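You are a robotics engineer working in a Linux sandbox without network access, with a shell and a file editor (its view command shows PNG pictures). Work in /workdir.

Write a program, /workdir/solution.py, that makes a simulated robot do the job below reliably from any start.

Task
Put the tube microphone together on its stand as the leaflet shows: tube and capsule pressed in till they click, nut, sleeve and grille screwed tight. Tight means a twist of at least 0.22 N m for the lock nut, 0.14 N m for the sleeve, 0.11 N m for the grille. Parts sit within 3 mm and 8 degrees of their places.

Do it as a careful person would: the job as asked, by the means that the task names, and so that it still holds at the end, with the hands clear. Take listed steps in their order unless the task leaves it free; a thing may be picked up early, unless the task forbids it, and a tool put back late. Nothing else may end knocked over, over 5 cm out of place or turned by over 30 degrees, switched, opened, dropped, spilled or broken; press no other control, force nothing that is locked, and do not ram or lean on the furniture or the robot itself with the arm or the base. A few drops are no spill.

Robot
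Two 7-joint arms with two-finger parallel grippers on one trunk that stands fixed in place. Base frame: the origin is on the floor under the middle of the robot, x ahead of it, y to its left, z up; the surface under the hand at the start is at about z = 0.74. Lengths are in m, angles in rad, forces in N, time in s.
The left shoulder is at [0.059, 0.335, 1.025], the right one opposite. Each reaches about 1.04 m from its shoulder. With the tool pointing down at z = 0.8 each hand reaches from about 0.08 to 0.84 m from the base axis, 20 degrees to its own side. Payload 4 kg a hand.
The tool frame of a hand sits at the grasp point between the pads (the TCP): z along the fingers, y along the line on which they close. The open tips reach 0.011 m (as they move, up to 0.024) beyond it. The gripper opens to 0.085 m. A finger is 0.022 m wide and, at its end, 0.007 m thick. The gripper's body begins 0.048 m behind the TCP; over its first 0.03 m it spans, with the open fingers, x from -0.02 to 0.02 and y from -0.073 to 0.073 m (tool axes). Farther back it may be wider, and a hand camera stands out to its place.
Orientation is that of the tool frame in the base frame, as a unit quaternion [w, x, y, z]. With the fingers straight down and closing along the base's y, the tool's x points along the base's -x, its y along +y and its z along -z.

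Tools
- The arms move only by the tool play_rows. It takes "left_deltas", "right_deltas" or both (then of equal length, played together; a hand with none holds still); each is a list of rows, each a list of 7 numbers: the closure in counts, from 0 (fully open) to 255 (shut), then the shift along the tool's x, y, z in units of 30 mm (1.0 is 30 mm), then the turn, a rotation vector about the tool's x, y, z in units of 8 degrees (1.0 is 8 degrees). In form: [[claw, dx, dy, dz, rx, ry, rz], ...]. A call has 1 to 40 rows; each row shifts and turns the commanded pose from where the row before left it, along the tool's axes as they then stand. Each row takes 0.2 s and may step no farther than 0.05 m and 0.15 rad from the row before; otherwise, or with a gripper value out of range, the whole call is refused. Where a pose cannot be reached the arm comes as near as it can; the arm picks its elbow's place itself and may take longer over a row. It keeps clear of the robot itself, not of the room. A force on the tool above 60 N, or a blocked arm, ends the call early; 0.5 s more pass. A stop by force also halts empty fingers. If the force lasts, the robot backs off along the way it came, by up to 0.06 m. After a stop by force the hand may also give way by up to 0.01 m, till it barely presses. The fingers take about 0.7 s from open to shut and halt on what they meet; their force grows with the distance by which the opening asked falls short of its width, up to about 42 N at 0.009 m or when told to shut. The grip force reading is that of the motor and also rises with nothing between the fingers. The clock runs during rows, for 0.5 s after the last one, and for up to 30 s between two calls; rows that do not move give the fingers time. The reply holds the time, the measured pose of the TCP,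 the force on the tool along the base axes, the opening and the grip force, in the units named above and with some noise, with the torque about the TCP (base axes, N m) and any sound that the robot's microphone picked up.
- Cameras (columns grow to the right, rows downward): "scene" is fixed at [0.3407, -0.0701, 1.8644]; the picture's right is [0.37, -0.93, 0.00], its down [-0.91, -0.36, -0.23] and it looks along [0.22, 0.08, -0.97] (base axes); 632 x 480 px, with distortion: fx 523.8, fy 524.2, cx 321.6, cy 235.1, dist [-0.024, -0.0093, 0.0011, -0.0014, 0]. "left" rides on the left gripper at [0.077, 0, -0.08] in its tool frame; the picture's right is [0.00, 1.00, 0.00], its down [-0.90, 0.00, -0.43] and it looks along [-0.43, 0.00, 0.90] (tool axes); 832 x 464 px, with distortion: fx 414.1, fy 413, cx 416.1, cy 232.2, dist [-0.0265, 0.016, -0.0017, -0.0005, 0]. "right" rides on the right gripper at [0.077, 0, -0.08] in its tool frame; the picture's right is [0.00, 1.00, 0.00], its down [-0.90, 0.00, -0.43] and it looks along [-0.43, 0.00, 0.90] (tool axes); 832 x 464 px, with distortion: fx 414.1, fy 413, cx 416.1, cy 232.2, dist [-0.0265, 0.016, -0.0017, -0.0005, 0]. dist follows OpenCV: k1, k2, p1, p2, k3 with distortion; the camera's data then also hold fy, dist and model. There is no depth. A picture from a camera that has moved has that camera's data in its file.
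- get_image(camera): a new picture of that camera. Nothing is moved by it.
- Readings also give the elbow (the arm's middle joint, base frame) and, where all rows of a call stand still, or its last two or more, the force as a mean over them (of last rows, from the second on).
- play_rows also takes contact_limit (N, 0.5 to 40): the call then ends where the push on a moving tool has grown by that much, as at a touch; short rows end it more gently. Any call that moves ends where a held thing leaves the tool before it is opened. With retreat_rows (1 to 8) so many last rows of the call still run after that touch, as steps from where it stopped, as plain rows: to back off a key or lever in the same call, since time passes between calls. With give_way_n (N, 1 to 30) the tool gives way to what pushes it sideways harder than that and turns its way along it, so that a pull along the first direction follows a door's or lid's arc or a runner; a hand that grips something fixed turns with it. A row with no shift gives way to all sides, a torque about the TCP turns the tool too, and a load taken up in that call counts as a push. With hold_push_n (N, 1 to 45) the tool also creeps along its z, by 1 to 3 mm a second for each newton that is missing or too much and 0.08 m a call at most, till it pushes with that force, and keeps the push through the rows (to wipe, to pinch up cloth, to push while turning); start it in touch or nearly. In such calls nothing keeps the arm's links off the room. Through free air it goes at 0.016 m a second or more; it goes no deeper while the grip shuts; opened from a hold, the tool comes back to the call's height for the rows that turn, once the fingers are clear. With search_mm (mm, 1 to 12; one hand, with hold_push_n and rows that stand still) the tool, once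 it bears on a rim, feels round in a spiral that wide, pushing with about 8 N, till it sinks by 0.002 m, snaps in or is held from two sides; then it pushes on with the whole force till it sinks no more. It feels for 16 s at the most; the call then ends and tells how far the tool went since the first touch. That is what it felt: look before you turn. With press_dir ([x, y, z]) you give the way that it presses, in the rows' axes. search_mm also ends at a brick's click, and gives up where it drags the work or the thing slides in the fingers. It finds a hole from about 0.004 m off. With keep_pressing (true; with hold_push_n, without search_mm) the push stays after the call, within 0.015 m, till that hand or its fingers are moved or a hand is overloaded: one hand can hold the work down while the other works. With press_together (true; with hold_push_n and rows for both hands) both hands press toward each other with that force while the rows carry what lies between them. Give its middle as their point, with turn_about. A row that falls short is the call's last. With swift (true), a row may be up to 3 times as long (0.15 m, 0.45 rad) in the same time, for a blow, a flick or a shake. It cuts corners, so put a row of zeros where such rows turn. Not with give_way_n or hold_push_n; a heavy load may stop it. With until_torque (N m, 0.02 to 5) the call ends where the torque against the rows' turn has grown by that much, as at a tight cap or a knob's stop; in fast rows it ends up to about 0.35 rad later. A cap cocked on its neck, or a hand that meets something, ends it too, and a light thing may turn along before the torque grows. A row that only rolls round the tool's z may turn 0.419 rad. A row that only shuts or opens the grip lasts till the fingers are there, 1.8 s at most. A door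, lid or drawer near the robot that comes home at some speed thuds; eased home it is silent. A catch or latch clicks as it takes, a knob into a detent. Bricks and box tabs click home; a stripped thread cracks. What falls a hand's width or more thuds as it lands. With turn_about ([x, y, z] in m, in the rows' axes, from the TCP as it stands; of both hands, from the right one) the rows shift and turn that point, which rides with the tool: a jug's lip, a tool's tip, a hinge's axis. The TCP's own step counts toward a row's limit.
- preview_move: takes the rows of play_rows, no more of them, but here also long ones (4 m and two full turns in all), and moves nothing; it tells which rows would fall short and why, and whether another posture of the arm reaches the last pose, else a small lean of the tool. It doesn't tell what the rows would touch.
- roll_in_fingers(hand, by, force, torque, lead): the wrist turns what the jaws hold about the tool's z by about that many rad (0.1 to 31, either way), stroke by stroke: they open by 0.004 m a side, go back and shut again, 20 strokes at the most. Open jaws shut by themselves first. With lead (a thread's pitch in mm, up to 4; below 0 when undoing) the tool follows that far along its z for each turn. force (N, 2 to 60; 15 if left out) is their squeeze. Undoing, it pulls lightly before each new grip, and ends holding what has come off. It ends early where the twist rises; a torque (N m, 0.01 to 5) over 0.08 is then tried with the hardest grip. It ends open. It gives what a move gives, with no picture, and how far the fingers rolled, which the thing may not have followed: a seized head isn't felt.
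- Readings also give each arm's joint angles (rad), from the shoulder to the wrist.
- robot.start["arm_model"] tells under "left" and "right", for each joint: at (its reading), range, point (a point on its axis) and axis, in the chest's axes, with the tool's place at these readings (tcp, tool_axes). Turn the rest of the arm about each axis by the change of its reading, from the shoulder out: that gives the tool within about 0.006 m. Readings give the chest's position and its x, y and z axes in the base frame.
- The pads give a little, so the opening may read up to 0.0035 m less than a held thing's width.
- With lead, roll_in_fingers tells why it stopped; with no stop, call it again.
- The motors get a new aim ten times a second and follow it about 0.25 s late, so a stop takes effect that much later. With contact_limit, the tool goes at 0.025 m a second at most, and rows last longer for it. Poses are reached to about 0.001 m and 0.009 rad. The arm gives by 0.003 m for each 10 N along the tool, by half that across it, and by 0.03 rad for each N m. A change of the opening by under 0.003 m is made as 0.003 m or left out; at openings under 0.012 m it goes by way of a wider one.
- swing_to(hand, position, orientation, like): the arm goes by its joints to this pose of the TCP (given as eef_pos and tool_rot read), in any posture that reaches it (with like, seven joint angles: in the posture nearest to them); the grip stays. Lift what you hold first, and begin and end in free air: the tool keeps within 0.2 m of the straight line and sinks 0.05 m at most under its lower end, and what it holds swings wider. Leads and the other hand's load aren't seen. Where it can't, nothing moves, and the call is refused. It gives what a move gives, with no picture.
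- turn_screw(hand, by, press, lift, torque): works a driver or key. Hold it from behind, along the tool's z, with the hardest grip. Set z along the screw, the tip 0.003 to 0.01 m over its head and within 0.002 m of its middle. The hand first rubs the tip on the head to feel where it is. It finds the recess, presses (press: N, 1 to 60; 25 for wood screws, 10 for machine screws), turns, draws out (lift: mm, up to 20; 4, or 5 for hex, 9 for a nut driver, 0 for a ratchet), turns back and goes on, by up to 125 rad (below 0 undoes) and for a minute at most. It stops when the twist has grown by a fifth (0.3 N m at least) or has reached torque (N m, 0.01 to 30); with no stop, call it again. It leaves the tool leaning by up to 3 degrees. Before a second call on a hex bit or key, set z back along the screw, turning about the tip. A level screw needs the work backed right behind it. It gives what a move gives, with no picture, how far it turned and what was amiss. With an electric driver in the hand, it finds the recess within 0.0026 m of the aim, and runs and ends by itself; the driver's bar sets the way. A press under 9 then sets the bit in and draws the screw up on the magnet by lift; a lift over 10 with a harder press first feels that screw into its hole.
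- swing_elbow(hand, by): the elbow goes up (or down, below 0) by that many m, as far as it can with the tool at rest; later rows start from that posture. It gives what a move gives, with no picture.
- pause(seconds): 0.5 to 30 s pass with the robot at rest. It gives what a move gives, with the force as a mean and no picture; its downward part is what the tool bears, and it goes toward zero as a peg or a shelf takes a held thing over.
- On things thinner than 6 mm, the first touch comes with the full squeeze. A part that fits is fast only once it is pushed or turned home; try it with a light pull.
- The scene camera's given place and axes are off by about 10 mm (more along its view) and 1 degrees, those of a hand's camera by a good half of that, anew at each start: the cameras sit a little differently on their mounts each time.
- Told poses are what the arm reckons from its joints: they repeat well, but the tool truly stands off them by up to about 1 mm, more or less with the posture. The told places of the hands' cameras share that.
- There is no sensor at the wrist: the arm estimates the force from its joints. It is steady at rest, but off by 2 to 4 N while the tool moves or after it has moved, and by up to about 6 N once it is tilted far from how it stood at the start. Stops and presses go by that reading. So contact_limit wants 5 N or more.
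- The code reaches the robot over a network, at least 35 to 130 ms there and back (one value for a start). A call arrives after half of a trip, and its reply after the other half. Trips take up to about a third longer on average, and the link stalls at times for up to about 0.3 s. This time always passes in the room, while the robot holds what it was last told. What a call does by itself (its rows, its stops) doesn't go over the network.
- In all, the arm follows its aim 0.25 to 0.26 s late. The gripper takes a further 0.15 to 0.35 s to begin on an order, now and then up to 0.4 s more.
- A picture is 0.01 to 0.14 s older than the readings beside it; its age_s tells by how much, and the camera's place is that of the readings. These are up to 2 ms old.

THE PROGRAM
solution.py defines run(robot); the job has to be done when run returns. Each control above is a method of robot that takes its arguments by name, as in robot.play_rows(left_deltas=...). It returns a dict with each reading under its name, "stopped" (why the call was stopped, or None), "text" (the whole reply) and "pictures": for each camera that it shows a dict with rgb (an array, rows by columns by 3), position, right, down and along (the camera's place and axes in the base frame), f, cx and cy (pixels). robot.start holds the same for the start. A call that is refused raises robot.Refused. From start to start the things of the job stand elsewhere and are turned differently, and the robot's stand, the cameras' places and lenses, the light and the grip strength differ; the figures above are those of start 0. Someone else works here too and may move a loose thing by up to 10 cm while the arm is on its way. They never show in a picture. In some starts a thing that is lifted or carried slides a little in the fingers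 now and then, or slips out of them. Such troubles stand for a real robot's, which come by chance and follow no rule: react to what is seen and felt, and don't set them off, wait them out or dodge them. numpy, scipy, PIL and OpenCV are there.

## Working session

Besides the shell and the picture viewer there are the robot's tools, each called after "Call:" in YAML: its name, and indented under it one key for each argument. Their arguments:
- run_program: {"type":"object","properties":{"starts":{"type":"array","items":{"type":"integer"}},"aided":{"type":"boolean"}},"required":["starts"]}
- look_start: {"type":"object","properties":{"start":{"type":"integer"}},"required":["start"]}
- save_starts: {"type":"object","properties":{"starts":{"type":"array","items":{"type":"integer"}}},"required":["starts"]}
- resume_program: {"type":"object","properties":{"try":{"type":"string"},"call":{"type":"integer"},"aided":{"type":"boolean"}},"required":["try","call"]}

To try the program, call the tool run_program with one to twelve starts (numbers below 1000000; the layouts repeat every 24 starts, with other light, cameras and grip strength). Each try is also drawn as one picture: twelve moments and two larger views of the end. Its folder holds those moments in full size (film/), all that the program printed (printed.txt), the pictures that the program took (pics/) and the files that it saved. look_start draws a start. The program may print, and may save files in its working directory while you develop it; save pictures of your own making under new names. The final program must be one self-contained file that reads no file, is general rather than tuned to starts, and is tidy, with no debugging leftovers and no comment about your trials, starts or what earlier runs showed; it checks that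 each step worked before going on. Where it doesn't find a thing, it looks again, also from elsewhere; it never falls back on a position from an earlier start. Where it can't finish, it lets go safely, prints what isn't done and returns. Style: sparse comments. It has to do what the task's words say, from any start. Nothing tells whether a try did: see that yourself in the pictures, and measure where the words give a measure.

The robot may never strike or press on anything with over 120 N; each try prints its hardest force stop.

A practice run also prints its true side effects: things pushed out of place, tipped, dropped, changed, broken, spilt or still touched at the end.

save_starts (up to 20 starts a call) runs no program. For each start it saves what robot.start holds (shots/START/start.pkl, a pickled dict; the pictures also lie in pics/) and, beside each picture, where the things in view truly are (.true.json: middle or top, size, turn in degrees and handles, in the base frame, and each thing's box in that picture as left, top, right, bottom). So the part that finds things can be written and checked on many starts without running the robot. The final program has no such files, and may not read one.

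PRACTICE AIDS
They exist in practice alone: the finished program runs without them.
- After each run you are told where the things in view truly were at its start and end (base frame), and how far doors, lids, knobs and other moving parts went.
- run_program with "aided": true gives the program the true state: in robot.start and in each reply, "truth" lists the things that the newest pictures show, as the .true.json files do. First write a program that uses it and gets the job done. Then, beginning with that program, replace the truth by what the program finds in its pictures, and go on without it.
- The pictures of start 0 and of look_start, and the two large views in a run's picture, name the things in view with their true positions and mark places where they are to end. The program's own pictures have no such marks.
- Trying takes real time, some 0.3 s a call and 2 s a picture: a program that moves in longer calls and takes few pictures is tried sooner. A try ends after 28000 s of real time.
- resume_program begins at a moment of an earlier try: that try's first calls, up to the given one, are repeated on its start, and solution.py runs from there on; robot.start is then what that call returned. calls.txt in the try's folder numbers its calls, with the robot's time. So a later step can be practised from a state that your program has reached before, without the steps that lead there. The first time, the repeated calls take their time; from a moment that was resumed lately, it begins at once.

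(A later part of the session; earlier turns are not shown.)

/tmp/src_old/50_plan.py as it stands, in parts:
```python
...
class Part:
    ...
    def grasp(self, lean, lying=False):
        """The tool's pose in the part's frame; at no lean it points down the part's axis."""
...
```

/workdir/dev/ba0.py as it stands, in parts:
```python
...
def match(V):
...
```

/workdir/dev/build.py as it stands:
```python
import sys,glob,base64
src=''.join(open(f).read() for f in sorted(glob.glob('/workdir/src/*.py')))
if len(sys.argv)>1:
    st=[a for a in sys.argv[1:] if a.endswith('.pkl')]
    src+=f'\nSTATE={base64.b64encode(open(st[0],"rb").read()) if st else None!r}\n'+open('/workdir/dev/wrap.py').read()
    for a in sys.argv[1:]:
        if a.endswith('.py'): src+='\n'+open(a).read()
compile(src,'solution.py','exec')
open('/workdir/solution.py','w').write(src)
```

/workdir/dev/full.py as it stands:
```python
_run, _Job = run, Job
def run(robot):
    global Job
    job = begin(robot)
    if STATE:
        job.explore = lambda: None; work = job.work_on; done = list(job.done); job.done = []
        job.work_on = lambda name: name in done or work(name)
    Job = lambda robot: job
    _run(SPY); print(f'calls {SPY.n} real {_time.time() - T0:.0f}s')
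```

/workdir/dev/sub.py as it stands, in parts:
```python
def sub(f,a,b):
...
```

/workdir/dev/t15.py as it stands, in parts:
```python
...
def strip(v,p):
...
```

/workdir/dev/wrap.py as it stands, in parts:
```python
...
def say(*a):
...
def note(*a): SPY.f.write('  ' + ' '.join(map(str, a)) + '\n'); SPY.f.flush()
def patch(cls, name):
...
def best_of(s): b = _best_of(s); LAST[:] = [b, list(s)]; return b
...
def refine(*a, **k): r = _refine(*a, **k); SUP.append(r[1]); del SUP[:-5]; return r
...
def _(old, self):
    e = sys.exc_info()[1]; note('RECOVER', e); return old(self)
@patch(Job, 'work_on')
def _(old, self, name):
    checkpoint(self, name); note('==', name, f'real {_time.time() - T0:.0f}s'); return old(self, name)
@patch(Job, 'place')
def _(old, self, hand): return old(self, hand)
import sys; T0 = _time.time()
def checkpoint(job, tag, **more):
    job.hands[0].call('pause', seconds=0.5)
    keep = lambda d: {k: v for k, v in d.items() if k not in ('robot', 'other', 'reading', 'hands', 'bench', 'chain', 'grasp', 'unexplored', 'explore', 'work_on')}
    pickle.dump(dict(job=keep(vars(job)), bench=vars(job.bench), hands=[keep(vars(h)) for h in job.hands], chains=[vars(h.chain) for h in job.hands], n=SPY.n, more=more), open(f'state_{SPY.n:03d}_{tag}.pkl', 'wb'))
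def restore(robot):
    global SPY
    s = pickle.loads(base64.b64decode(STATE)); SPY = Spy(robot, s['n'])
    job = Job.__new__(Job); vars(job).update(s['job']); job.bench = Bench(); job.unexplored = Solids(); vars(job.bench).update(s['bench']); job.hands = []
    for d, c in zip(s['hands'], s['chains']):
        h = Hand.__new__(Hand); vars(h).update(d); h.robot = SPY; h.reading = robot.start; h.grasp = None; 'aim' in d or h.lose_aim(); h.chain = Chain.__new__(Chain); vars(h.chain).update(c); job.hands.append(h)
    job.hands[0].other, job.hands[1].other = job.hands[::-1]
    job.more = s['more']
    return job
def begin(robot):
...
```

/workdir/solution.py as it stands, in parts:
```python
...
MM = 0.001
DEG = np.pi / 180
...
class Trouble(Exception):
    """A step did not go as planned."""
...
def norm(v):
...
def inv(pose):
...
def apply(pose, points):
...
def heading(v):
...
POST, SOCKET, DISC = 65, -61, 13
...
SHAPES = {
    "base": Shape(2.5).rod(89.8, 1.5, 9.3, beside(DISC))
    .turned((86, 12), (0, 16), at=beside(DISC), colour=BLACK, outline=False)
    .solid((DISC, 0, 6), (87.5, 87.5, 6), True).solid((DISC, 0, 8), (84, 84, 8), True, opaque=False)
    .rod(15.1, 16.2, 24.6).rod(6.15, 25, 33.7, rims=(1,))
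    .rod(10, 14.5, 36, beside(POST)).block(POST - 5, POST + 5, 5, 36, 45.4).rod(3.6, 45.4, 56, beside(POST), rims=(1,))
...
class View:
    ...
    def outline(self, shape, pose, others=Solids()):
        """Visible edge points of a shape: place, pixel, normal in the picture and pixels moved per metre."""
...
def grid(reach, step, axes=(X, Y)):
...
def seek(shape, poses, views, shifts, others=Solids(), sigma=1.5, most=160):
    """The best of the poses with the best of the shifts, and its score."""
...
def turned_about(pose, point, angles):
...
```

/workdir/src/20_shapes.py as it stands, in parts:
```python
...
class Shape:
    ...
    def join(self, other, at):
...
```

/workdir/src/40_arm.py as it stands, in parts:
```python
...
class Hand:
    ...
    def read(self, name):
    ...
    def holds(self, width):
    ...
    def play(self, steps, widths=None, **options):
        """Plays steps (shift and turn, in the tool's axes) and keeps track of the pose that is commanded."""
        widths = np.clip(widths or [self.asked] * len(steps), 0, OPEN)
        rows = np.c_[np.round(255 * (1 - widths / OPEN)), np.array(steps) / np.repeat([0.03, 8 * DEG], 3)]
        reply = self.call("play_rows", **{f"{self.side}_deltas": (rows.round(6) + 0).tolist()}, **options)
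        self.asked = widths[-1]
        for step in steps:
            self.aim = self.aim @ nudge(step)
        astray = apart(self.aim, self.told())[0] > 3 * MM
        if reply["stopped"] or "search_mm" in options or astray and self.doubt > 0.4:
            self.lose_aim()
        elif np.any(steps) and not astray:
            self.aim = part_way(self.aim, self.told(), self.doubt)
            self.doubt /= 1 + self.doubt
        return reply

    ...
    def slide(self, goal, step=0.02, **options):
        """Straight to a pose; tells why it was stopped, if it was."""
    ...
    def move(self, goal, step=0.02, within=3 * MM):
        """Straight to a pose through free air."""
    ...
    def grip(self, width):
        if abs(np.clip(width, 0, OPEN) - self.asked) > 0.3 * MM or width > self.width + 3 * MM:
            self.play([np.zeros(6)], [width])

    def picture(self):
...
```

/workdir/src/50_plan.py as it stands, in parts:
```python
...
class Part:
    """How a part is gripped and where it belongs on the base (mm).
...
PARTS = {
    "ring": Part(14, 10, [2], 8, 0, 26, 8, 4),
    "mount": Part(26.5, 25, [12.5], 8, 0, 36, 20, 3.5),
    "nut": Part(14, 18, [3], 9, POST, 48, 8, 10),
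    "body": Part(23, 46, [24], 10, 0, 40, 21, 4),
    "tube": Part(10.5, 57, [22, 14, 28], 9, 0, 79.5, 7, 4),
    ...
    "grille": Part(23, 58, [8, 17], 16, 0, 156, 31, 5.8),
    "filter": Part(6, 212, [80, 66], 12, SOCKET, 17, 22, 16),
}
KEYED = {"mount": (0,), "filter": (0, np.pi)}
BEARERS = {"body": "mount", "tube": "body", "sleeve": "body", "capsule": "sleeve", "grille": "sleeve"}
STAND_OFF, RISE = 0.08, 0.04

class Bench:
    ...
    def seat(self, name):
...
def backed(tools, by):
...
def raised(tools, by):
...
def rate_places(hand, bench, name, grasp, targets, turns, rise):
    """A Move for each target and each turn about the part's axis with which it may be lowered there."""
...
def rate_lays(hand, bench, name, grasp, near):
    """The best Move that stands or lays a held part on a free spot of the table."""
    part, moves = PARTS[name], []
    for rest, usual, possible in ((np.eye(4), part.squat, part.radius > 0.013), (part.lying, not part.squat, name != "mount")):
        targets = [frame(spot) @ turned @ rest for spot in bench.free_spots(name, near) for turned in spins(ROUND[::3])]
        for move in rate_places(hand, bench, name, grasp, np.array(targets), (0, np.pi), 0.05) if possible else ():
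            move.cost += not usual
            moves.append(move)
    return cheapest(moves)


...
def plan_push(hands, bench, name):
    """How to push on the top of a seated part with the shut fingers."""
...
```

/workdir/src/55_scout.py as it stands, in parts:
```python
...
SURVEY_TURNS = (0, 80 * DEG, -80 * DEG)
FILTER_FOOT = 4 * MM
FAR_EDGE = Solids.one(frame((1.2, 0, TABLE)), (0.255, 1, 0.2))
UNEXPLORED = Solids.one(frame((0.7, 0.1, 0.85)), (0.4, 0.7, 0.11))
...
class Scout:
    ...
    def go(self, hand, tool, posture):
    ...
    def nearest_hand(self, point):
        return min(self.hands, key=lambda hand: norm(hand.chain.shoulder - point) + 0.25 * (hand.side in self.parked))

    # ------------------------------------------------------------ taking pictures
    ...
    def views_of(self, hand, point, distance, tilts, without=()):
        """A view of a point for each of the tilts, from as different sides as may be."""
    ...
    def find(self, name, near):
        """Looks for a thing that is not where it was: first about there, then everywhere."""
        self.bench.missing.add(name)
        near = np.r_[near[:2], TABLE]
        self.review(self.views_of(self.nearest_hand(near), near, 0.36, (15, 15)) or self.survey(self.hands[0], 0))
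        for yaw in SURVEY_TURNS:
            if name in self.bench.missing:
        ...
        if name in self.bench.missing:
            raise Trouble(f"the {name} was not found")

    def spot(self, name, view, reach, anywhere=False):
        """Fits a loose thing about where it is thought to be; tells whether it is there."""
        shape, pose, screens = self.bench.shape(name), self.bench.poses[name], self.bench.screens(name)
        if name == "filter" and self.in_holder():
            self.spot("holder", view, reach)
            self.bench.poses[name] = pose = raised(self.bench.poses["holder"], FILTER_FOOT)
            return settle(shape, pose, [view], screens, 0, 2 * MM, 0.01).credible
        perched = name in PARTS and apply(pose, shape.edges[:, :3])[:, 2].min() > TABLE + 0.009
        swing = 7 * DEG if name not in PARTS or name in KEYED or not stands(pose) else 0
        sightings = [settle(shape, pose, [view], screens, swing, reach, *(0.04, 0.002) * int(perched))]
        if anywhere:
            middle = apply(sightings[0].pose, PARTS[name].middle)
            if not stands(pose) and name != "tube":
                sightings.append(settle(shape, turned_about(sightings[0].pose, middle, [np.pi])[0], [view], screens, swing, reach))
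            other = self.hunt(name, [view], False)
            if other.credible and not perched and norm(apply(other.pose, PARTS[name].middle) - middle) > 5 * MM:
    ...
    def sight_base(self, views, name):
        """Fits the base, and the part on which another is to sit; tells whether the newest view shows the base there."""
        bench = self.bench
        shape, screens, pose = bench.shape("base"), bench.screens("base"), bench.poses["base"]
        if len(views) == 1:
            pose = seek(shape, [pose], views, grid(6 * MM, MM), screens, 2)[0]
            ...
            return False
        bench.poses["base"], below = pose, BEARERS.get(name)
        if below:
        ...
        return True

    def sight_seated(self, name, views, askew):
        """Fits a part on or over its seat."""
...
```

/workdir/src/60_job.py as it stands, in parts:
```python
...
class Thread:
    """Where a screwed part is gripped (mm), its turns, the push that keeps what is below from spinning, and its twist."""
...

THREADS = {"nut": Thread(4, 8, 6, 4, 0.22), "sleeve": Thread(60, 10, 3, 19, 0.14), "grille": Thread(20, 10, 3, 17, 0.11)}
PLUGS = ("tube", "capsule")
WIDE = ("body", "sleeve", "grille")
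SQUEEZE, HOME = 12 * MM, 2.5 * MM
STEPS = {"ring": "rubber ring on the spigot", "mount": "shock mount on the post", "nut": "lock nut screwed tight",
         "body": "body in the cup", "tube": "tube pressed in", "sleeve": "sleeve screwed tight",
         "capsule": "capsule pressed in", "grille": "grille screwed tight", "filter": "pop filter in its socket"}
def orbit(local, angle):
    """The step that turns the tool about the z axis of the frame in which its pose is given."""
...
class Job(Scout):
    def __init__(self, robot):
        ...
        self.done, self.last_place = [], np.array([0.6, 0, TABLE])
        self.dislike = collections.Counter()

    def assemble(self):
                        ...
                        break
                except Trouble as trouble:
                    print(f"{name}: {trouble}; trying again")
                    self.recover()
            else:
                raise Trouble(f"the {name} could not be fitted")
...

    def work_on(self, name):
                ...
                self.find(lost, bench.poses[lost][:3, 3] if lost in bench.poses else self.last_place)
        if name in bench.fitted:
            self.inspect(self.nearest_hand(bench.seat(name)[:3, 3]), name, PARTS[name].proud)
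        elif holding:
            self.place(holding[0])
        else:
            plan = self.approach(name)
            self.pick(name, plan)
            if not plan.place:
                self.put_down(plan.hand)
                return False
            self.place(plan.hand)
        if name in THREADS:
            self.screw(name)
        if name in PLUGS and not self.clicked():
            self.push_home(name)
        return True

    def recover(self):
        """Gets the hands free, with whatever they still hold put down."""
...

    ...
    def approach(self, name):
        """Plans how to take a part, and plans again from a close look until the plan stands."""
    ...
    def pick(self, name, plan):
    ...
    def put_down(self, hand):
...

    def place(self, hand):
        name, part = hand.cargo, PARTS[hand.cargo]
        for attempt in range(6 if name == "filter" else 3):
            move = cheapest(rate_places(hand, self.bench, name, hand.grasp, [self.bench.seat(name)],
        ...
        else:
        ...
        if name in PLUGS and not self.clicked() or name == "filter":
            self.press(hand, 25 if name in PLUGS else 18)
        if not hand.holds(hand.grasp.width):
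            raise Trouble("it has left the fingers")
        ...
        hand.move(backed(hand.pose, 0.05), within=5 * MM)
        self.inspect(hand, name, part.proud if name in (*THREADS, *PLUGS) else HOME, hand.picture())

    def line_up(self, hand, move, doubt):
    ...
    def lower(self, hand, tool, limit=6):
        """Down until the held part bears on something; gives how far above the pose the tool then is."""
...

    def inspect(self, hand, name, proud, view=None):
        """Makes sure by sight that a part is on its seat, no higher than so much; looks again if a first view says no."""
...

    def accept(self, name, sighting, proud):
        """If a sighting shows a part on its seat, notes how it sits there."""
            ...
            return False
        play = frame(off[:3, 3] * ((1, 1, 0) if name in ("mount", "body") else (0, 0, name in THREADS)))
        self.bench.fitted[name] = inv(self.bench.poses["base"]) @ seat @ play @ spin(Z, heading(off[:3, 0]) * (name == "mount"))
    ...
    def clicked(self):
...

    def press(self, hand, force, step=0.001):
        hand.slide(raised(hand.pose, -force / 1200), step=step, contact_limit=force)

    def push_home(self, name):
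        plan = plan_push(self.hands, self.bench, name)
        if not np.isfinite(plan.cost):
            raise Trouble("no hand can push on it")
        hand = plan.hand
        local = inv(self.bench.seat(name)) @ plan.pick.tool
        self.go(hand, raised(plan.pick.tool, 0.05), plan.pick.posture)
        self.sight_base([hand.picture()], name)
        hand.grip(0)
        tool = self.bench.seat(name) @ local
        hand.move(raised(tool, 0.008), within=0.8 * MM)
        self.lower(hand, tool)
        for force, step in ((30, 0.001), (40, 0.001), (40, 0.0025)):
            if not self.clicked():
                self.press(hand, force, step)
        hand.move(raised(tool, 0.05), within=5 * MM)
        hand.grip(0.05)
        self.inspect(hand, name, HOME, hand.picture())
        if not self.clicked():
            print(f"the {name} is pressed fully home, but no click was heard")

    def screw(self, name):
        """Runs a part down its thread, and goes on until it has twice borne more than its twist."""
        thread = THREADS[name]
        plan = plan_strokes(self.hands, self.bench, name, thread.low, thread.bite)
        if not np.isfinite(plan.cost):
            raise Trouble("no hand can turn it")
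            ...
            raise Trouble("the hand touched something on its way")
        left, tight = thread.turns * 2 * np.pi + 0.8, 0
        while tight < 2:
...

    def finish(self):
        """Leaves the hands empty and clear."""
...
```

```bash
cd /workdir && cat dev/sub.py && mkdir -p /tmp/src_023 && cp src/*.py /tmp/src_023/ && cat > /tmp/e1.py <<'EOF'
import sys; sys.path.insert(0,'/workdir/dev')
from sub import *
import re
def rep(f,a,b):
    p='/workdir/src/'+f; s=open(p).read(); assert s.count(a)==1,(f,a,s.count(a)); open(p,'w').write(s.replace(a,b))
def span(f,a,z,b):
    p='/workdir/src/'+f; s=open(p).read(); i=s.index(a); j=s.index(z,i); open(p,'w').write(s[:i]+b+s[j:])

rep('40_arm.py','''            self.play([np.zeros(6)], [width])
''','''            if self.play([np.zeros(6)], [width])["stopped"]:  # a bounce on the pads ends the call early
                self.play([np.zeros(6)], [width])
''')
rep('50_plan.py','Part(6, 212, [80, 66], 12, SOCKET, 17, 22, 16)','Part(6, 212, [80, 66], 12, SOCKET, 17, 22, 19)')
rep('50_plan.py','STAND_OFF, RISE = 0.08, 0.04','STAND_OFF, RISE, FILTER_FOOT = 0.08, 0.04, 4 * MM')
rep('55_scout.py','FILTER_FOOT = 4 * MM\n','')
rep('50_plan.py','''    """The best Move that stands or lays a held part on a free spot of the table."""
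    part, moves = PARTS[name], []
''','''    """The best Move that stands or lays a held part on a free spot of the table, or the filter in its holder."""
    part, moves = PARTS[name], []
    if name == "filter" and "holder" in bench.poses:
        moves += rate_places(hand, bench, name, grasp, [raised(bench.poses["holder"], FILTER_FOOT)], KEYED[name], 0.05)
''')
rep('55_scout.py','''        return min(self.hands, key=lambda hand: norm(hand.chain.shoulder - point) + 0.25 * (hand.side in self.parked))
''','''        """The handiest one to look at a point with; the filter would cover half of a picture."""
        return min(self.hands, key=lambda hand: norm(hand.chain.shoulder - point)
                   + 0.25 * (hand.side in self.parked) + (hand.cargo == "filter"))
''')
rep('55_scout.py','''            raise Trouble(f"the {name} was not found")

''','''            raise Trouble(f"the {name} was not found")
        if name == "base":
            self.orient_base()

    def orient_base(self):
        """Finds from close by how the base is turned, which hardly shows from afar."""
        bench = self.bench
        shape, screens, pose = bench.shape("base"), bench.screens("base"), bench.poses["base"]
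        middle = apply(pose, X * DISC * MM)
        views = self.views_of(self.nearest_hand(middle), raised(pose, 0.04)[:3, 3], 0.26, (30, 30), ("base", *bench.fitted))
        if views:
            pose = seek(SHAPES["base"], [pose], views, grid(0.02, 0.002), screens, 3)[0]
            turns = turned_about(pose, apply(pose, X * DISC * MM), np.arange(120) * 3 * DEG)
            pose = seek(shape, turns, views, grid(0.004, 0.002), screens, 2, 600)[0]
            bench.poses["base"] = refine(shape, pose, views, (3e-3, 3e-3, 3e-4, 1e-4, 1e-4, 0.05), None, screens, (5, 4, 3, 2, 2, 1.5))[0]

''')
span('55_scout.py','''        shape, screens, pose = bench.shape("base"), bench.screens("base"), bench.poses["base"]
        if len(views) == 1:''','''        bench.poses["base"], below''','''        shape, screens, known = bench.shape("base"), bench.screens("base"), bench.poses["base"]
        spread = (1e-3, 1e-3, 3e-4, 1e-4, 1e-4, 0.006 if name in ("mount", "nut", "filter") else 1e-4)
        pose, support = refine(shape, known, views, spread, None, screens, (4, 3, 2, 2, 1.5, 1.5))
        if len(views) == 1:
            nudged = seek(shape, [known], views, grid(6 * MM, MM), screens, 2)[0]
            nudged, better = refine(shape, nudged, views, spread, None, screens, (3, 2, 2, 1.5, 1.5))
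            pose = nudged if better > 1.2 * support + 0.02 else pose
        if refine(shape, pose, views[-1:], np.zeros(6), None, screens, (2,))[1] < (0.11 if len(views) == 1 else 0.07):
            return len(views[-1].outline(shape, known, screens)[0]) < 40
''')

rep('60_job.py','THREADS = {"nut": Thread(4, 8, 6, 4, 0.22), "sleeve": Thread(60, 10, 3, 19, 0.14), "grille": Thread(20, 10, 3, 17, 0.11)}',
 'THREADS = {"nut": Thread(4, 8, 6, 5, 0.22), "sleeve": Thread(60, 10, 3, 18, 0.14), "grille": Thread(20, 10, 3, 17, 0.11)}')
rep('60_job.py','SQUEEZE, HOME = 12 * MM, 2.5 * MM\n','SQUEEZE, HOME = 12 * MM, 2.5 * MM\nFAST, SLOW = 0.4, 0.05  # rad a row\n')
rep('60_job.py','''        self.dislike = collections.Counter()
''','''        self.dislike, self.wound = collections.Counter(), 0
''')
span('60_job.py','''        if name in bench.fitted:
            self.inspect(''','''    def recover(self)''','''        if name in bench.fitted:
            home = self.inspect(self.nearest_hand(bench.seat(name)[:3, 3]), name)
        elif holding:
            home = self.place(holding[0])
        else:
            plan = self.approach(name)
            self.pick(name, plan)
            if not plan.place:
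                self.put_down(plan.hand)
                return False
            home = self.place(plan.hand)
        if name in THREADS:
            self.screw(name)
        elif not home or name in PLUGS and not self.clicked():
            self.push_home(name)
        return True

''')
rep('60_job.py','''    def place(self, hand):
''','''    def place(self, hand):
        """Sets the held part on its seat and lets go; tells whether it is right down."""
''')
rep('60_job.py','''            self.press(hand, 25 if name in PLUGS else 18)
''','''            self.press(hand, tool, 25 if name in PLUGS else 20)
''')
rep('60_job.py','''        self.inspect(hand, name, part.proud if name in (*THREADS, *PLUGS) else HOME, hand.picture())
''','''        self.wound = 0
        return self.inspect(hand, name, hand.picture(), part.proud if name in THREADS else HOME)
''')
span('60_job.py','''    def inspect(self''','''    def accept(''','''    def inspect(self, hand, name, view=None, home=HOME):
        """Makes sure by sight that a part is on its seat, and tells whether it is right down; looks again if in doubt."""
        bench = self.bench
        if view and self.accept(name, self.sight_seated(name, [view], False), home):
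            return True
        views = self.views_of(hand, apply(bench.seat(name), PARTS[name].middle), 0.2, (45, 45), (name,))
        if not views or not self.sight_base(views[:1], name):
            bench.missing.add("base")
            raise Trouble("the base is not where it was")
        sightings = [self.sight_seated(name, views, askew) for askew in (False, True)]
        for proud in (home, PARTS[name].proud):
            if any(self.accept(name, sighting, proud) for sighting in sightings):
                return proud == home
        del bench.fitted[name]
        self.last_place, sighting = bench.seat(name)[:3, 3], best_of(sightings)
        if sighting.credible:
            bench.poses[name] = sighting.pose
        else:
            bench.missing.add(name)
        raise Trouble("it is not on its seat")

''')
rep('60_job.py','''(0, 0, name in THREADS)))''','''(0, 0, name in (*THREADS, "filter"))))''')
rep('60_job.py','''    def press(self, hand, force, step=0.001):
        hand.slide(raised(hand.pose, -force / 1200), step=step, contact_limit=force)
''','''    def press(self, hand, tool, force, step=0.001):
        """Straight down to a pose's height, and beyond it by as much as the arm gives under the force."""
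        hand.slide(raised(hand.pose, min(tool[2, 3] - hand.pose[2, 3], 0) - force / 1400), step=step, contact_limit=force)
''')
span('60_job.py','''    def push_home(self''','''    def screw(self''','''    def push_home(self, name):
        """Pushes on a seated part with the shut fingers; if that doesn't bring it down, it is to be taken off again."""
        bench, plan = self.bench, plan_push(self.hands, self.bench, name)
        if not np.isfinite(plan.cost):
            raise Trouble("no hand can push on it")
        hand, local = plan.hand, inv(bench.seat(name)) @ plan.pick.tool
        proud = bench.pose(name)[2, 3] - bench.seat(name)[2, 3]
        self.go(hand, raised(plan.pick.tool, 0.05), plan.pick.posture)
        self.sight_base([hand.picture()], name)
        hand.grip(0)
        tool = bench.seat(name) @ local
        hand.move(raised(tool, proud + 0.008), within=0.8 * MM)
        self.lower(hand, tool)
        for force, step in ((30, 0.001), (40, 0.001), (40, 0.0025)) if name in PLUGS else ((25, 0.001),):
            if name not in PLUGS or not self.clicked():
                self.press(hand, tool, force, step)
        hand.move(raised(tool, 0.05), within=5 * MM)
        hand.grip(0.05)
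        if not self.inspect(hand, name, hand.picture()):
            bench.poses[name] = bench.pose(name)
            del bench.fitted[name]
            raise Trouble("it does not go right down")
        if name in PLUGS and not self.clicked():
            print(f"the {name} is pressed fully home, but no click was heard")

''')
span('60_job.py','''        left, tight = thread.turns''','''    def finish(self)''','''        while (left := thread.turns * 2 * np.pi - 0.6 - self.wound) > 0.3:
            self.wound += max(self.stroke(plan, start, left, FAST, thread.push, 0.6)[0], 0.3)
        tight = self.tighten(plan, start, thread)
        hand.move(backed(start, 0.05), within=5 * MM)
        if not self.inspect(hand, name, hand.picture()):
            self.wound = 0
            raise Trouble("it has not gone down its thread")
        if not tight:
            raise Trouble("it does not get tight")

    def tighten(self, plan, start, thread):
        """Turns slowly until more than the twist asked for has stopped the hand twice running, then a little more."""
        stalled = False
        for attempt in range(15):
            push, before = thread.push + 2.5 * (attempt // 5), stalled
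            stalled = self.stroke(plan, start, 0.5 if before else 1.35, SLOW, push, max(thread.twist + 0.04, 0.17))[1]
            if stalled and before:
                self.stroke(plan, start, 0.3, SLOW, push, 0.7)
                return True
        return False

    def stroke(self, plan, start, most, speed, push, twist):
        """Grips, turns while pushing down, lets go and turns back. Gives the angle, and whether the twist ended it."""
        hand, local, width = plan.hand, plan.grasp.tool, plan.grasp.width
        fastest, still = 0.14 if plan.grasp.key else FAST, [np.zeros(6)]
        speed = min(speed, fastest)
        angle = min(most, plan.place, 31 / (1 / speed + 1 / fastest))

        def arc(by, step):
            rows = int(abs(by) / step) + 1
            return [orbit(local, by / rows)] * rows

        hand.move(start, within=0.8 * MM)
        forth, back = still * 6 + arc(-angle, speed), still + arc(angle, fastest)
        stopped = hand.play(forth + back, [width - SQUEEZE] * len(forth) + [plan.pick.opening] * len(back),
                            hold_push_n=push, press_dir=(-start[2, :3]).tolist(), until_torque=twist)["stopped"]
        if not stopped:
            return angle, False
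        gripping = hand.holds(width)
        turned = (0.5 - heading((local @ inv(start) @ hand.pose @ inv(local))[:3, 0])) % (2 * np.pi) - 0.5
        hand.grip(plan.pick.opening)
        if turned > 0.2:
            hand.play(arc(turned, fastest))
        return turned if gripping else angle, gripping and "torque" in stopped

''')
rep('60_job.py','''        """Runs a part down its thread, and goes on until it has twice borne more than its twist."""''','''        """Runs a part down its thread and tightens it."""''')
rep('60_job.py','''    except Trouble as trouble:
        print(f"Stopped: {trouble}")
    job.finish()
''','''    except (Trouble, ArithmeticError, LookupError, ValueError) as trouble:
        print(f"Stopped: {trouble}")
    with contextlib.suppress(Trouble):
        job.finish()
''')
EOF
python3 /tmp/e1.py && python3 - <<'EOF'
p='/workdir/dev/wrap.py'; s=open(p).read()
s=s.replace("""    e = sys.exc_info()[1]; note('RECOVER', e); return old(self)""","""    e = sys.exc_info()[1]; note('RECOVER', e)
    if e is not None:
        k = len(self.done); TROUBLES[k] += 1
        if TROUBLES[k] > MAXT or _time.time() - T0 > 3300: raise Abort()
    return old(self)
class Abort(BaseException): pass
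TROUBLES = collections.Counter(); MAXT = 3
@patch(Job, 'assemble')
def _(old, self):
    try: return old(self)
    except Exception:
        import traceback; say(traceback.format_exc()[-1500:]); raise""")
s=s.replace("""    job.more = s['more']
""","""    job.more = s['more']; vars(job).setdefault('wound', 0)
""")
open(p,'w').write(s)
p='/workdir/dev/full.py'; s=open(p).read()
s=s.replace("    _run(SPY); print(","    try: _run(SPY)\n    except Abort: say('ABORTED')\n    print(")
open(p,'w').write(s)
EOF
python3 dev/build.py runs/023_start0/state_240_sleeve.pkl dev/full.py && cat dev/full.py && python3 -m pyflakes solution.py 2>/dev/null | head
```

```text
def sub(f,a,b):
    f='/workdir/'+f; s=open(f).read(); assert s.count(a)==1,(f,a,s.count(a)); open(f,'w').write(s.replace(a,b))
def between(f,a,b,new):
    f='/workdir/'+f; s=open(f).read(); assert s.count(a)==1,(f,a,s.count(a)); i=s.index(a); j=s.index(b,i+1) if b else len(s); open(f,'w').write(s[:i]+new+s[j:])
_run, _Job = run, Job
def run(robot):
    global Job
    job = begin(robot)
    if STATE:
        job.explore = lambda: None; work = job.work_on; done = list(job.done); job.done = []
        job.work_on = lambda name: name in done or work(name)
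    Job = lambda robot: job
    try: _run(SPY)
    except Abort: say('ABORTED')
    print(f'calls {SPY.n} real {_time.time() - T0:.0f}s')
```

Call:
resume_program:
  try: "023_start0"
  call: 240

```text
start 0: the program ran to its end; ended at 1278 s after 293 calls; force stops 0; side effects: none; picture: runs/024_start0/film.png
truly, at the start (base frame, m): stand base middle [0.68, 0.024, 0.768], turned 169.0 degrees; rubber ring middle [0.588, 0.286, 0.745], turned -42.0 degrees; shock mount middle [0.708, 0.333, 0.751], turned -118.0 degrees; microphone body middle [0.872, 0.446, 0.763], turned 77.0 degrees; pop filter middle [0.763, -0.168, 0.851], turned -94.0 degrees; lock nut middle [0.572, 0.17, 0.749], turned 61.0 degrees; vacuum tube middle [0.52, -0.154, 0.75], turned 16.0 degrees; sleeve middle [0.694, -0.308, 0.763], turned 126.0 degrees; capsule middle [0.541, -0.2, 0.752], turned -109.0 degrees; grille middle [0.524, 0.059, 0.763], turned 101.0 degrees
truly, at the end (base frame, m): stand base middle [0.681, 0.024, 0.768], turned 169.0 degrees; shock mount middle [0.681, 0.021, 0.787], turned 168.0 degrees; microphone body middle [0.685, 0.037, 0.803], turned -27.0 degrees; pop filter middle [0.695, 0.097, 0.865], turned 168.0 degrees; lock nut middle [0.67, -0.027, 0.797], turned -3.0 degrees; sleeve middle [0.685, 0.037, 0.861], turned -135.0 degrees; grille middle [0.685, 0.037, 0.925], turned 180.0 degrees
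sleeve: the left hand did not get to its place: out of reach; trying again
grille: the left hand did not get to its place: out of reach; trying again
The microphone is assembled.
calls 532 real 962s
```

```bash
cd /workdir && grep -E "^  (==|RECOVER|stroke|seated|lowered|plan|tube way)" runs/024_start0/log.txt | cut -c1-150; grep -B8 "RECOVER the left" runs/024_start0/log.txt | sed -E 's/press_dir=\[[^]]*\]//' | cut -c1-330
```

```text
  == sleeve real 427s
  plan sleeve 0.5 right (75, 0) direct open 70 0s
  plan sleeve -0.1 right (75, 0) direct open 70 0s
  lowered sleeve 4.0
  seated sleeve [0.3 0.1 4. ] z=[0.001 0.003 1.   ] hx=0.1 sup 0.63 col 0.89 1 False
  stroke 16 [18.25  0.4  18.    0.6 ] -> 1.92 0
  stroke 16 [16.33  0.4  18.    0.6 ] -> 1.92 0
  stroke 16 [14.41  0.4  18.    0.6 ] -> 1.92 0
  stroke 16 [12.49  0.4  18.    0.6 ] -> 1.92 0
  stroke 16 [10.57  0.4  18.    0.6 ] -> 1.92 0
  stroke 16 [ 8.65  0.4  18.    0.6 ] -> 1.92 0
  stroke 16 [ 6.73  0.4  18.    0.6 ] -> 1.92 0
  stroke 16 [ 4.81  0.4  18.    0.6 ] -> 1.92 0
  stroke 16 [ 2.89  0.4  18.    0.6 ] -> 1.92 0
  RECOVER the left hand did not get to its place: out of reach
  == sleeve real 579s
  seated sleeve [-0.3  0.2  0. ] z=[ 0.002 -0.001  1.   ] hx=0.0 sup 0.54 col 0.87 2 False
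  seated sleeve [-0.4  0.3  0. ] z=[ 0.003 -0.002  1.   ] hx=-0.0 sup 0.54 col 0.87 2 True
  stroke 16 [ 0.97  0.4  18.    0.6 ] -> 0.97 0
  stroke 16 [ 1.35  0.05 18.    0.18] -> 0.44 1
  stroke 16 [ 0.5   0.05 18.    0.18] -> 0.12 1
  stroke 16 [ 0.3   0.05 18.    0.7 ] -> 0.3 0
  seated sleeve [-1.1  0.3 -2.5] z=[ 0.013 -0.008  1.   ] hx=0.0 sup 0.41 col 0.92 1 False
  == capsule real 632s
  plan capsule 1.0 left (75, 0) direct open 38 0s
  plan capsule 0.3 left (75, 0) direct open 38 0s
  lowered capsule -1.0
  seated capsule [-0.3 -1.  -1.6] z=[-0.003 -0.005  1.   ] hx=-0.0 sup 0.40 col 0.94 1 False
  lowered None 0.7
  seated capsule [-0.2 -0.  -1.7] z=[-0.003 -0.002  1.   ] hx=-0.0 sup 0.56 col 0.94 1 False
  == grille real 690s
  plan grille 0.8 left (75, 0) direct open 70 0s
  plan grille -0.0 left (75, 0) direct open 70 0s
  lowered grille 3.2
  seated grille [-0.6 -0.2  3.2] z=[-0.001  0.001  1.   ] hx=0.1 sup 0.51 col 0.75 1 False
  stroke 25 [18.25  0.4  17.    0.6 ] -> 2.17 0
  stroke 25 [16.08  0.4  17.    0.6 ] -> 2.17 0
  stroke 25 [13.91  0.4  17.    0.6 ] -> 2.17 0
  stroke 25 [11.74  0.4  17.    0.6 ] -> 2.17 0
  stroke 25 [ 9.57  0.4  17.    0.6 ] -> 2.17 0
  stroke 25 [ 7.4  0.4 17.   0.6] -> 2.17 0
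  RECOVER the left hand did not get to its place: out of reach
  == grille real 813s
  seated grille [-1.1  0.2  1.4] z=[-0.002 -0.001  1.   ] hx=0.0 sup 0.51 col 0.88 2 False
  seated grille [-1.2  0.3  1.4] z=[ 0.001 -0.004  1.   ] hx=0.1 sup 0.52 col 0.88 2 True
  stroke 25 [ 5.23  0.4  17.    0.6 ] -> 2.17 0
  stroke 25 [ 3.06  0.4  17.    0.6 ] -> 2.17 0
  stroke 25 [ 0.89  0.4  17.    0.6 ] -> 0.89 0
  stroke 25 [ 1.35  0.05 17.    0.17] -> 0.46 1
  stroke 25 [ 0.5   0.05 17.    0.17] -> 0.23 1
  stroke 25 [ 0.3   0.05 17.    0.7 ] -> 0.3 0
  seated grille [ 0.  0. 17.] z=[0. 0. 1.] hx=-0.0 sup 0.03 col 0.92 NO 1 False
  seated grille [-1.3  0.3 -0.1] z=[-0.002 -0.002  1.   ] hx=0.0 sup 0.48 col 0.86 2 False
  seated grille [-1.4  0.4 -0.1] z=[ 0.002 -0.006  1.   ] hx=-0.0 sup 0.50 col 0.86 2 True
  == filter real 903s
  plan filter 0.9 left (75, 0) direct open 36 1s
  plan filter 0.1 left (75, 0) direct open 36 0s
  lowered filter 22.2
  lowered filter 22.2
  seated filter [-0.2 -0.1 -0.2] z=[-0.006 -0.003  1.   ] hx=-0.0 sup 0.31 col 0.90 1 False
  RECOVER None
#312 play_rows 1 rows claw 81 sum [0.02 0.02 0.   0.   0.   0.  ] contact_limit=10 t=811.5 pos=[0.6782, 0.0349, 0.9026] F=[-0.6, 2.0, -1.4] T=[-0.21, -0.16, -0.02] w=0.058 g=0.0
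#313 play_rows 35 rows claw 81 sum [ 0.03 -0.    0.01  0.    0.    0.  ] hold_push_n=18  until_torque=0.6 t=820.7 pos=[0.6773, 0.0355, 0.9026] F=[1.2, 1.6, -1.1] T=[-0.04, 0.2, -0.12] w=0.058 g=0.1
  stroke 16 [ 2.89  0.4  18.    0.6 ] -> 1.92 0
#314 play_rows 1 rows claw 81 sum [-0.05 -0.13 -0.02  0.    0.    0.  ] contact_limit=10 t=821.5 pos=[0.6739, 0.0378, 0.9031] F=[1.5, 0.2, -1.1] T=[0.07, 0.17, -0.06] w=0.058 g=0.2
#315 play_rows 1 rows claw 81 sum [0.01 0.04 0.01 0.   0.   0.  ] contact_limit=10 t=822.2 pos=[0.6745, 0.0374, 0.9022] F=[0.7, 1.1, -0.2] T=[0.01, 0.06, -0.01] w=0.058 g=0.2
#316 play_rows 1 rows claw 81 sum [ 0.01  0.04 -0.01  0.    0.    0.  ] contact_limit=10 t=823.0 pos=[0.676, 0.0365, 0.9032] F=[0.5, 1.4, -0.4] T=[-0.02, 0.07, 0.0] w=0.058 g=0.1
#317 play_rows 1 rows claw 81 sum [0.01 0.04 0.01 0.   0.   0.  ] contact_limit=10 t=823.8 pos=[0.6761, 0.0357, 0.9031] F=[0.8, 1.6, -0.6] T=[-0.1, 0.08, 0.05] w=0.058 g=0.1
#318 play_rows 1 rows claw 81 sum [0.01 0.03 0.01 0.   0.   0.  ] contact_limit=10 t=824.6 pos=[0.6773, 0.0352, 0.9029] F=[0.1, 1.6, -0.3] T=[-0.13, -0.06, 0.09] w=0.058 g=0.1
  RECOVER the left hand did not get to its place: out of reach
--
#441 play_rows 1 rows claw 81 sum [0.01 0.02 0.01 0.   0.   0.  ] contact_limit=10 t=1084.9 pos=[0.6775, 0.0327, 0.9411] F=[1.0, 0.6, -1.5] T=[0.08, 0.06, 0.1] w=0.0577 g=0.1
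#442 play_rows 39 rows claw 81 sum [ 0.05 -0.    0.02 -0.    0.   -0.  ] hold_push_n=17  until_torque=0.6 t=1094.8 pos=[0.6762, 0.0327, 0.9405] F=[0.8, 0.5, -0.5] T=[0.02, 0.16, 0.12] w=0.058 g=0.2
  stroke 25 [ 7.4  0.4 17.   0.6] -> 2.17 0
#443 play_rows 1 rows claw 81 sum [-0.03 -0.12 -0.02  0.    0.    0.  ] contact_limit=10 t=1095.6 pos=[0.6733, 0.0348, 0.9414] F=[0.4, 0.8, -0.5] T=[0.03, -0.11, 0.14] w=0.058 g=0.0
#444 play_rows 1 rows claw 81 sum [0.   0.04 0.01 0.   0.   0.  ] contact_limit=10 t=1096.4 pos=[0.6739, 0.034, 0.941] F=[0.1, 0.7, -0.3] T=[0.05, -0.02, 0.13] w=0.058 g=0.1
#445 play_rows 1 rows claw 81 sum [0.   0.04 0.   0.   0.   0.  ] contact_limit=10 t=1097.1 pos=[0.6752, 0.0334, 0.9406] F=[-0.8, 0.9, -0.3] T=[0.08, -0.19, -0.08] w=0.058 g=0.0
#446 play_rows 1 rows claw 81 sum [ 0.01  0.03 -0.    0.    0.    0.  ] contact_limit=10 t=1098.1 pos=[0.6758, 0.0327, 0.9414] F=[-1.0, 1.0, 0.1] T=[-0.04, -0.27, -0.09] w=0.058 g=0.1
#447 play_rows 1 rows claw 81 sum [0.01 0.02 0.01 0.   0.   0.  ] contact_limit=10 t=1098.9 pos=[0.6766, 0.0323, 0.9412] F=[-0.4, 1.0, -0.3] T=[-0.09, -0.18, -0.01] w=0.058 g=0.0
  RECOVER the left hand did not get to its place: out of reach
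```

View /workdir/runs/024_start0/film.png

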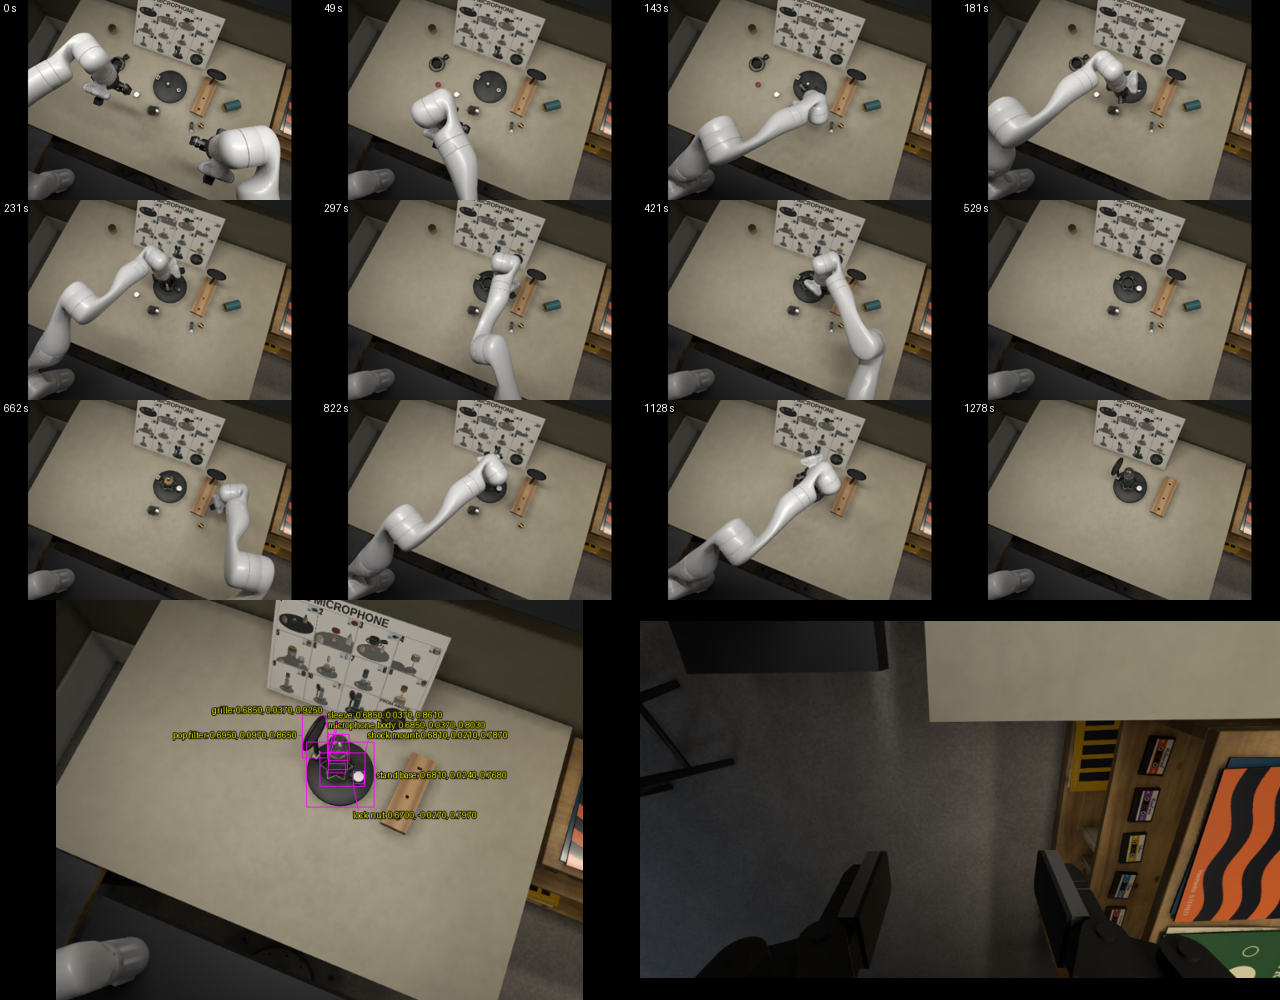

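```bash
cd /workdir && python3 - <<'EOF'
import sys; sys.path.insert(0,'dev')
from sub import *
sub('src/40_arm.py','"search_mm" in options','"hold_push_n" in options')
EOF
cat > dev/sum.sh <<'EOF'
#!/bin/bash
for d in /workdir/runs/$1*; do echo "#### $d"; grep -E "^  (==|RECOVER|stroke|seated|lowered|plan|tube way|hunt base|ABORT|Trace)" $d/log.txt | python3 -c "
import sys,re
out=[];st=[]
for l in sys.stdin:
    l=l.strip()
    if l.startswith('stroke'):
        m=re.match(r'stroke (\S+) \[\s*(\S+)\s+(\S+)\s+(\S+)\s+(\S+)\s*\] -> (\S+) (\S+)',l)
        st.append((m[1],('f' if float(m[3])>0.1 else 's'+m[4].rstrip('.')+':')+m[6]+('!' if m[7] in('1','True') else '')));continue
    if st: print('   strokes lean',st[0][0],' '.join(s[1] for s in st)); st=[]
    l=re.sub(r'z=\[[^]]*\] ','',l); l=re.sub(r' +',' ',l)
    print(('' if l.startswith('==') else '   ')+l[:170])
"; done
EOF
chmod +x dev/sum.sh; python3 dev/build.py dev/full.py
```

```text
(no output)
```

Call:
run_program:
  starts: [30,31,36]

```text
start 30: the program ran to its end; ended at 1333 s after 522 calls; force stops 0; side effects: none; picture: runs/025_start30/film.png
truly, at the start (base frame, m): stand base middle [0.713, 0.056, 0.768], turned -80.0 degrees; rubber ring middle [0.686, 0.353, 0.745], turned -81.0 degrees; shock mount middle [0.577, 0.402, 0.751], turned 8.0 degrees; microphone body middle [0.696, 0.237, 0.763], turned 29.0 degrees; pop filter middle [0.657, -0.14, 0.851], turned -54.0 degrees; lock nut middle [0.483, 0.208, 0.749], turned 173.0 degrees; vacuum tube middle [0.568, 0.108, 0.75], turned -57.0 degrees; sleeve middle [0.452, 0.036, 0.763], turned 17.0 degrees; capsule middle [0.803, -0.091, 0.752], turned -168.0 degrees; grille middle [0.56, -0.012, 0.763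], turned 95.0 degrees; parts holder middle [0.6, -0.181, 0.752], turned -54.0 degrees
truly, at the end (base frame, m): stand base middle [0.714, 0.056, 0.768], turned -80.0 degrees; shock mount middle [0.717, 0.056, 0.787], turned -80.0 degrees; microphone body middle [0.701, 0.055, 0.803], turned -43.0 degrees; pop filter middle [0.642, 0.043, 0.865], turned -80.0 degrees; lock nut middle [0.765, 0.065, 0.797], turned 58.0 degrees; sleeve middle [0.701, 0.055, 0.861], turned 169.0 degrees; grille middle [0.701, 0.055, 0.925], turned -162.0 degrees
mount: it is not where it was; trying again
capsule: it is not where it was; trying again
capsule: it is not where it was; trying again
The microphone is assembled.
calls 522 real 1167s

start 31: the program ran to its end; ended at 960 s after 377 calls; force stops 0; side effects: none; picture: runs/025_start31/film.png
truly, at the start (base frame, m): stand base middle [0.629, 0.072, 0.768], turned -179.0 degrees; rubber ring middle [0.459, 0.184, 0.745], turned -85.0 degrees; shock mount middle [0.646, 0.459, 0.751], turned 128.0 degrees; microphone body middle [0.609, 0.246, 0.763], turned 131.0 degrees; pop filter middle [0.762, -0.103, 0.851], turned -59.0 degrees; lock nut middle [0.483, -0.003, 0.749], turned 144.0 degrees; vacuum tube middle [0.657, -0.111, 0.75], turned -63.0 degrees; sleeve middle [0.507, -0.105, 0.763], turned -117.0 degrees; capsule middle [0.556, -0.173, 0.752], turned -164.0 degrees; grille middle [0.774, 0.062, 0.763], turned 147.0 degrees; parts holder middle [0.702, -0.139, 0.752], turned -59.0 degrees
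truly, at the end (base frame, m): stand base middle [0.629, 0.072, 0.768], turned -179.0 degrees; shock mount middle [0.63, 0.069, 0.787], turned -179.0 degrees; microphone body middle [0.629, 0.085, 0.803], turned 107.0 degrees; pop filter middle [0.762, -0.103, 0.851], turned -59.0 degrees; lock nut middle [0.63, 0.02, 0.797], turned 170.0 degrees; vacuum tube middle [0.629, 0.086, 0.85], turned -93.0 degrees; sleeve middle [0.507, -0.105, 0.763], turned -117.0 degrees; capsule middle [0.556, -0.173, 0.752], turned -164.0 degrees; grille middle [0.774, 0.062, 0.763], turned 147.0 degrees; parts holder middle [0.702, -0.139, 0.752], turned -59.0 degrees
ring: it could not be lifted: stopped in row 2 (left hand): the held thing left the tool; the commanded pose is now the measured one; trying again
ring: it is not where it was; trying again
nut: it is not where it was; trying again
tube: it does not go onto its seat; trying again
tube: it is not on its seat; trying again
tube: it is not where it was; trying again
tube: the tube was not found; trying again
ABORTED
calls 377 real 822s

start 36: the program ran to its end; ended at 781 s after 311 calls; force stops 0; side effects: none; picture: runs/025_start36/film.png
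truly, at the start (base frame, m): stand base middle [0.695, 0.112, 0.768], turned -96.0 degrees; rubber ring middle [0.716, -0.08, 0.745], turned 5.0 degrees; shock mount middle [0.728, 0.295, 0.751], turned -80.0 degrees; microphone body middle [0.827, 0.406, 0.763], turned -142.0 degrees; pop filter middle [0.725, -0.182, 0.851], turned -99.0 degrees; lock nut middle [0.532, 0.261, 0.749], turned -104.0 degrees; vacuum tube middle [0.545, 0.13, 0.75], turned 177.0 degrees; sleeve middle [0.835, -0.189, 0.763], turned 100.0 degrees; capsule middle [0.641, -0.26, 0.752], turned 81.0 degrees; grille middle [0.506, -0.022, 0.763], turned 84.0 degrees; parts holder middle [0.655, -0.171, 0.752], turned -99.0 degrees
truly, at the end (base frame, m): stand base middle [0.695, 0.112, 0.768], turned -96.0 degrees; shock mount middle [0.697, 0.106, 0.787], turned -115.0 degrees; microphone body middle [0.827, 0.406, 0.763], turned -142.0 degrees; pop filter middle [0.725, -0.182, 0.851], turned -99.0 degrees; lock nut middle [0.566, 0.304, 0.754], turned -158.0 degrees; vacuum tube middle [0.545, 0.13, 0.75], turned 177.0 degrees; sleeve middle [0.835, -0.189, 0.763], turned 100.0 degrees; capsule middle [0.641, -0.26, 0.752], turned 81.0 degrees; grille middle [0.506, -0.022, 0.763], turned 84.0 degrees; microphone leaflet middle [0.931, 0.084, 0.873], turned -90.0 degrees
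mount: it is not on its seat; trying again
mount: it is not on its seat; trying again
mount: it is not on its seat; trying again
nut: the left arm was stopped: stopped (left hand): the held thing left the tool; the commanded pose is now the measured one; trying again
nut: the nut was not found; trying again
nut: the nut was not found; trying again
nut: it is not where it was; trying again
ABORTED
calls 311 real 591s
```

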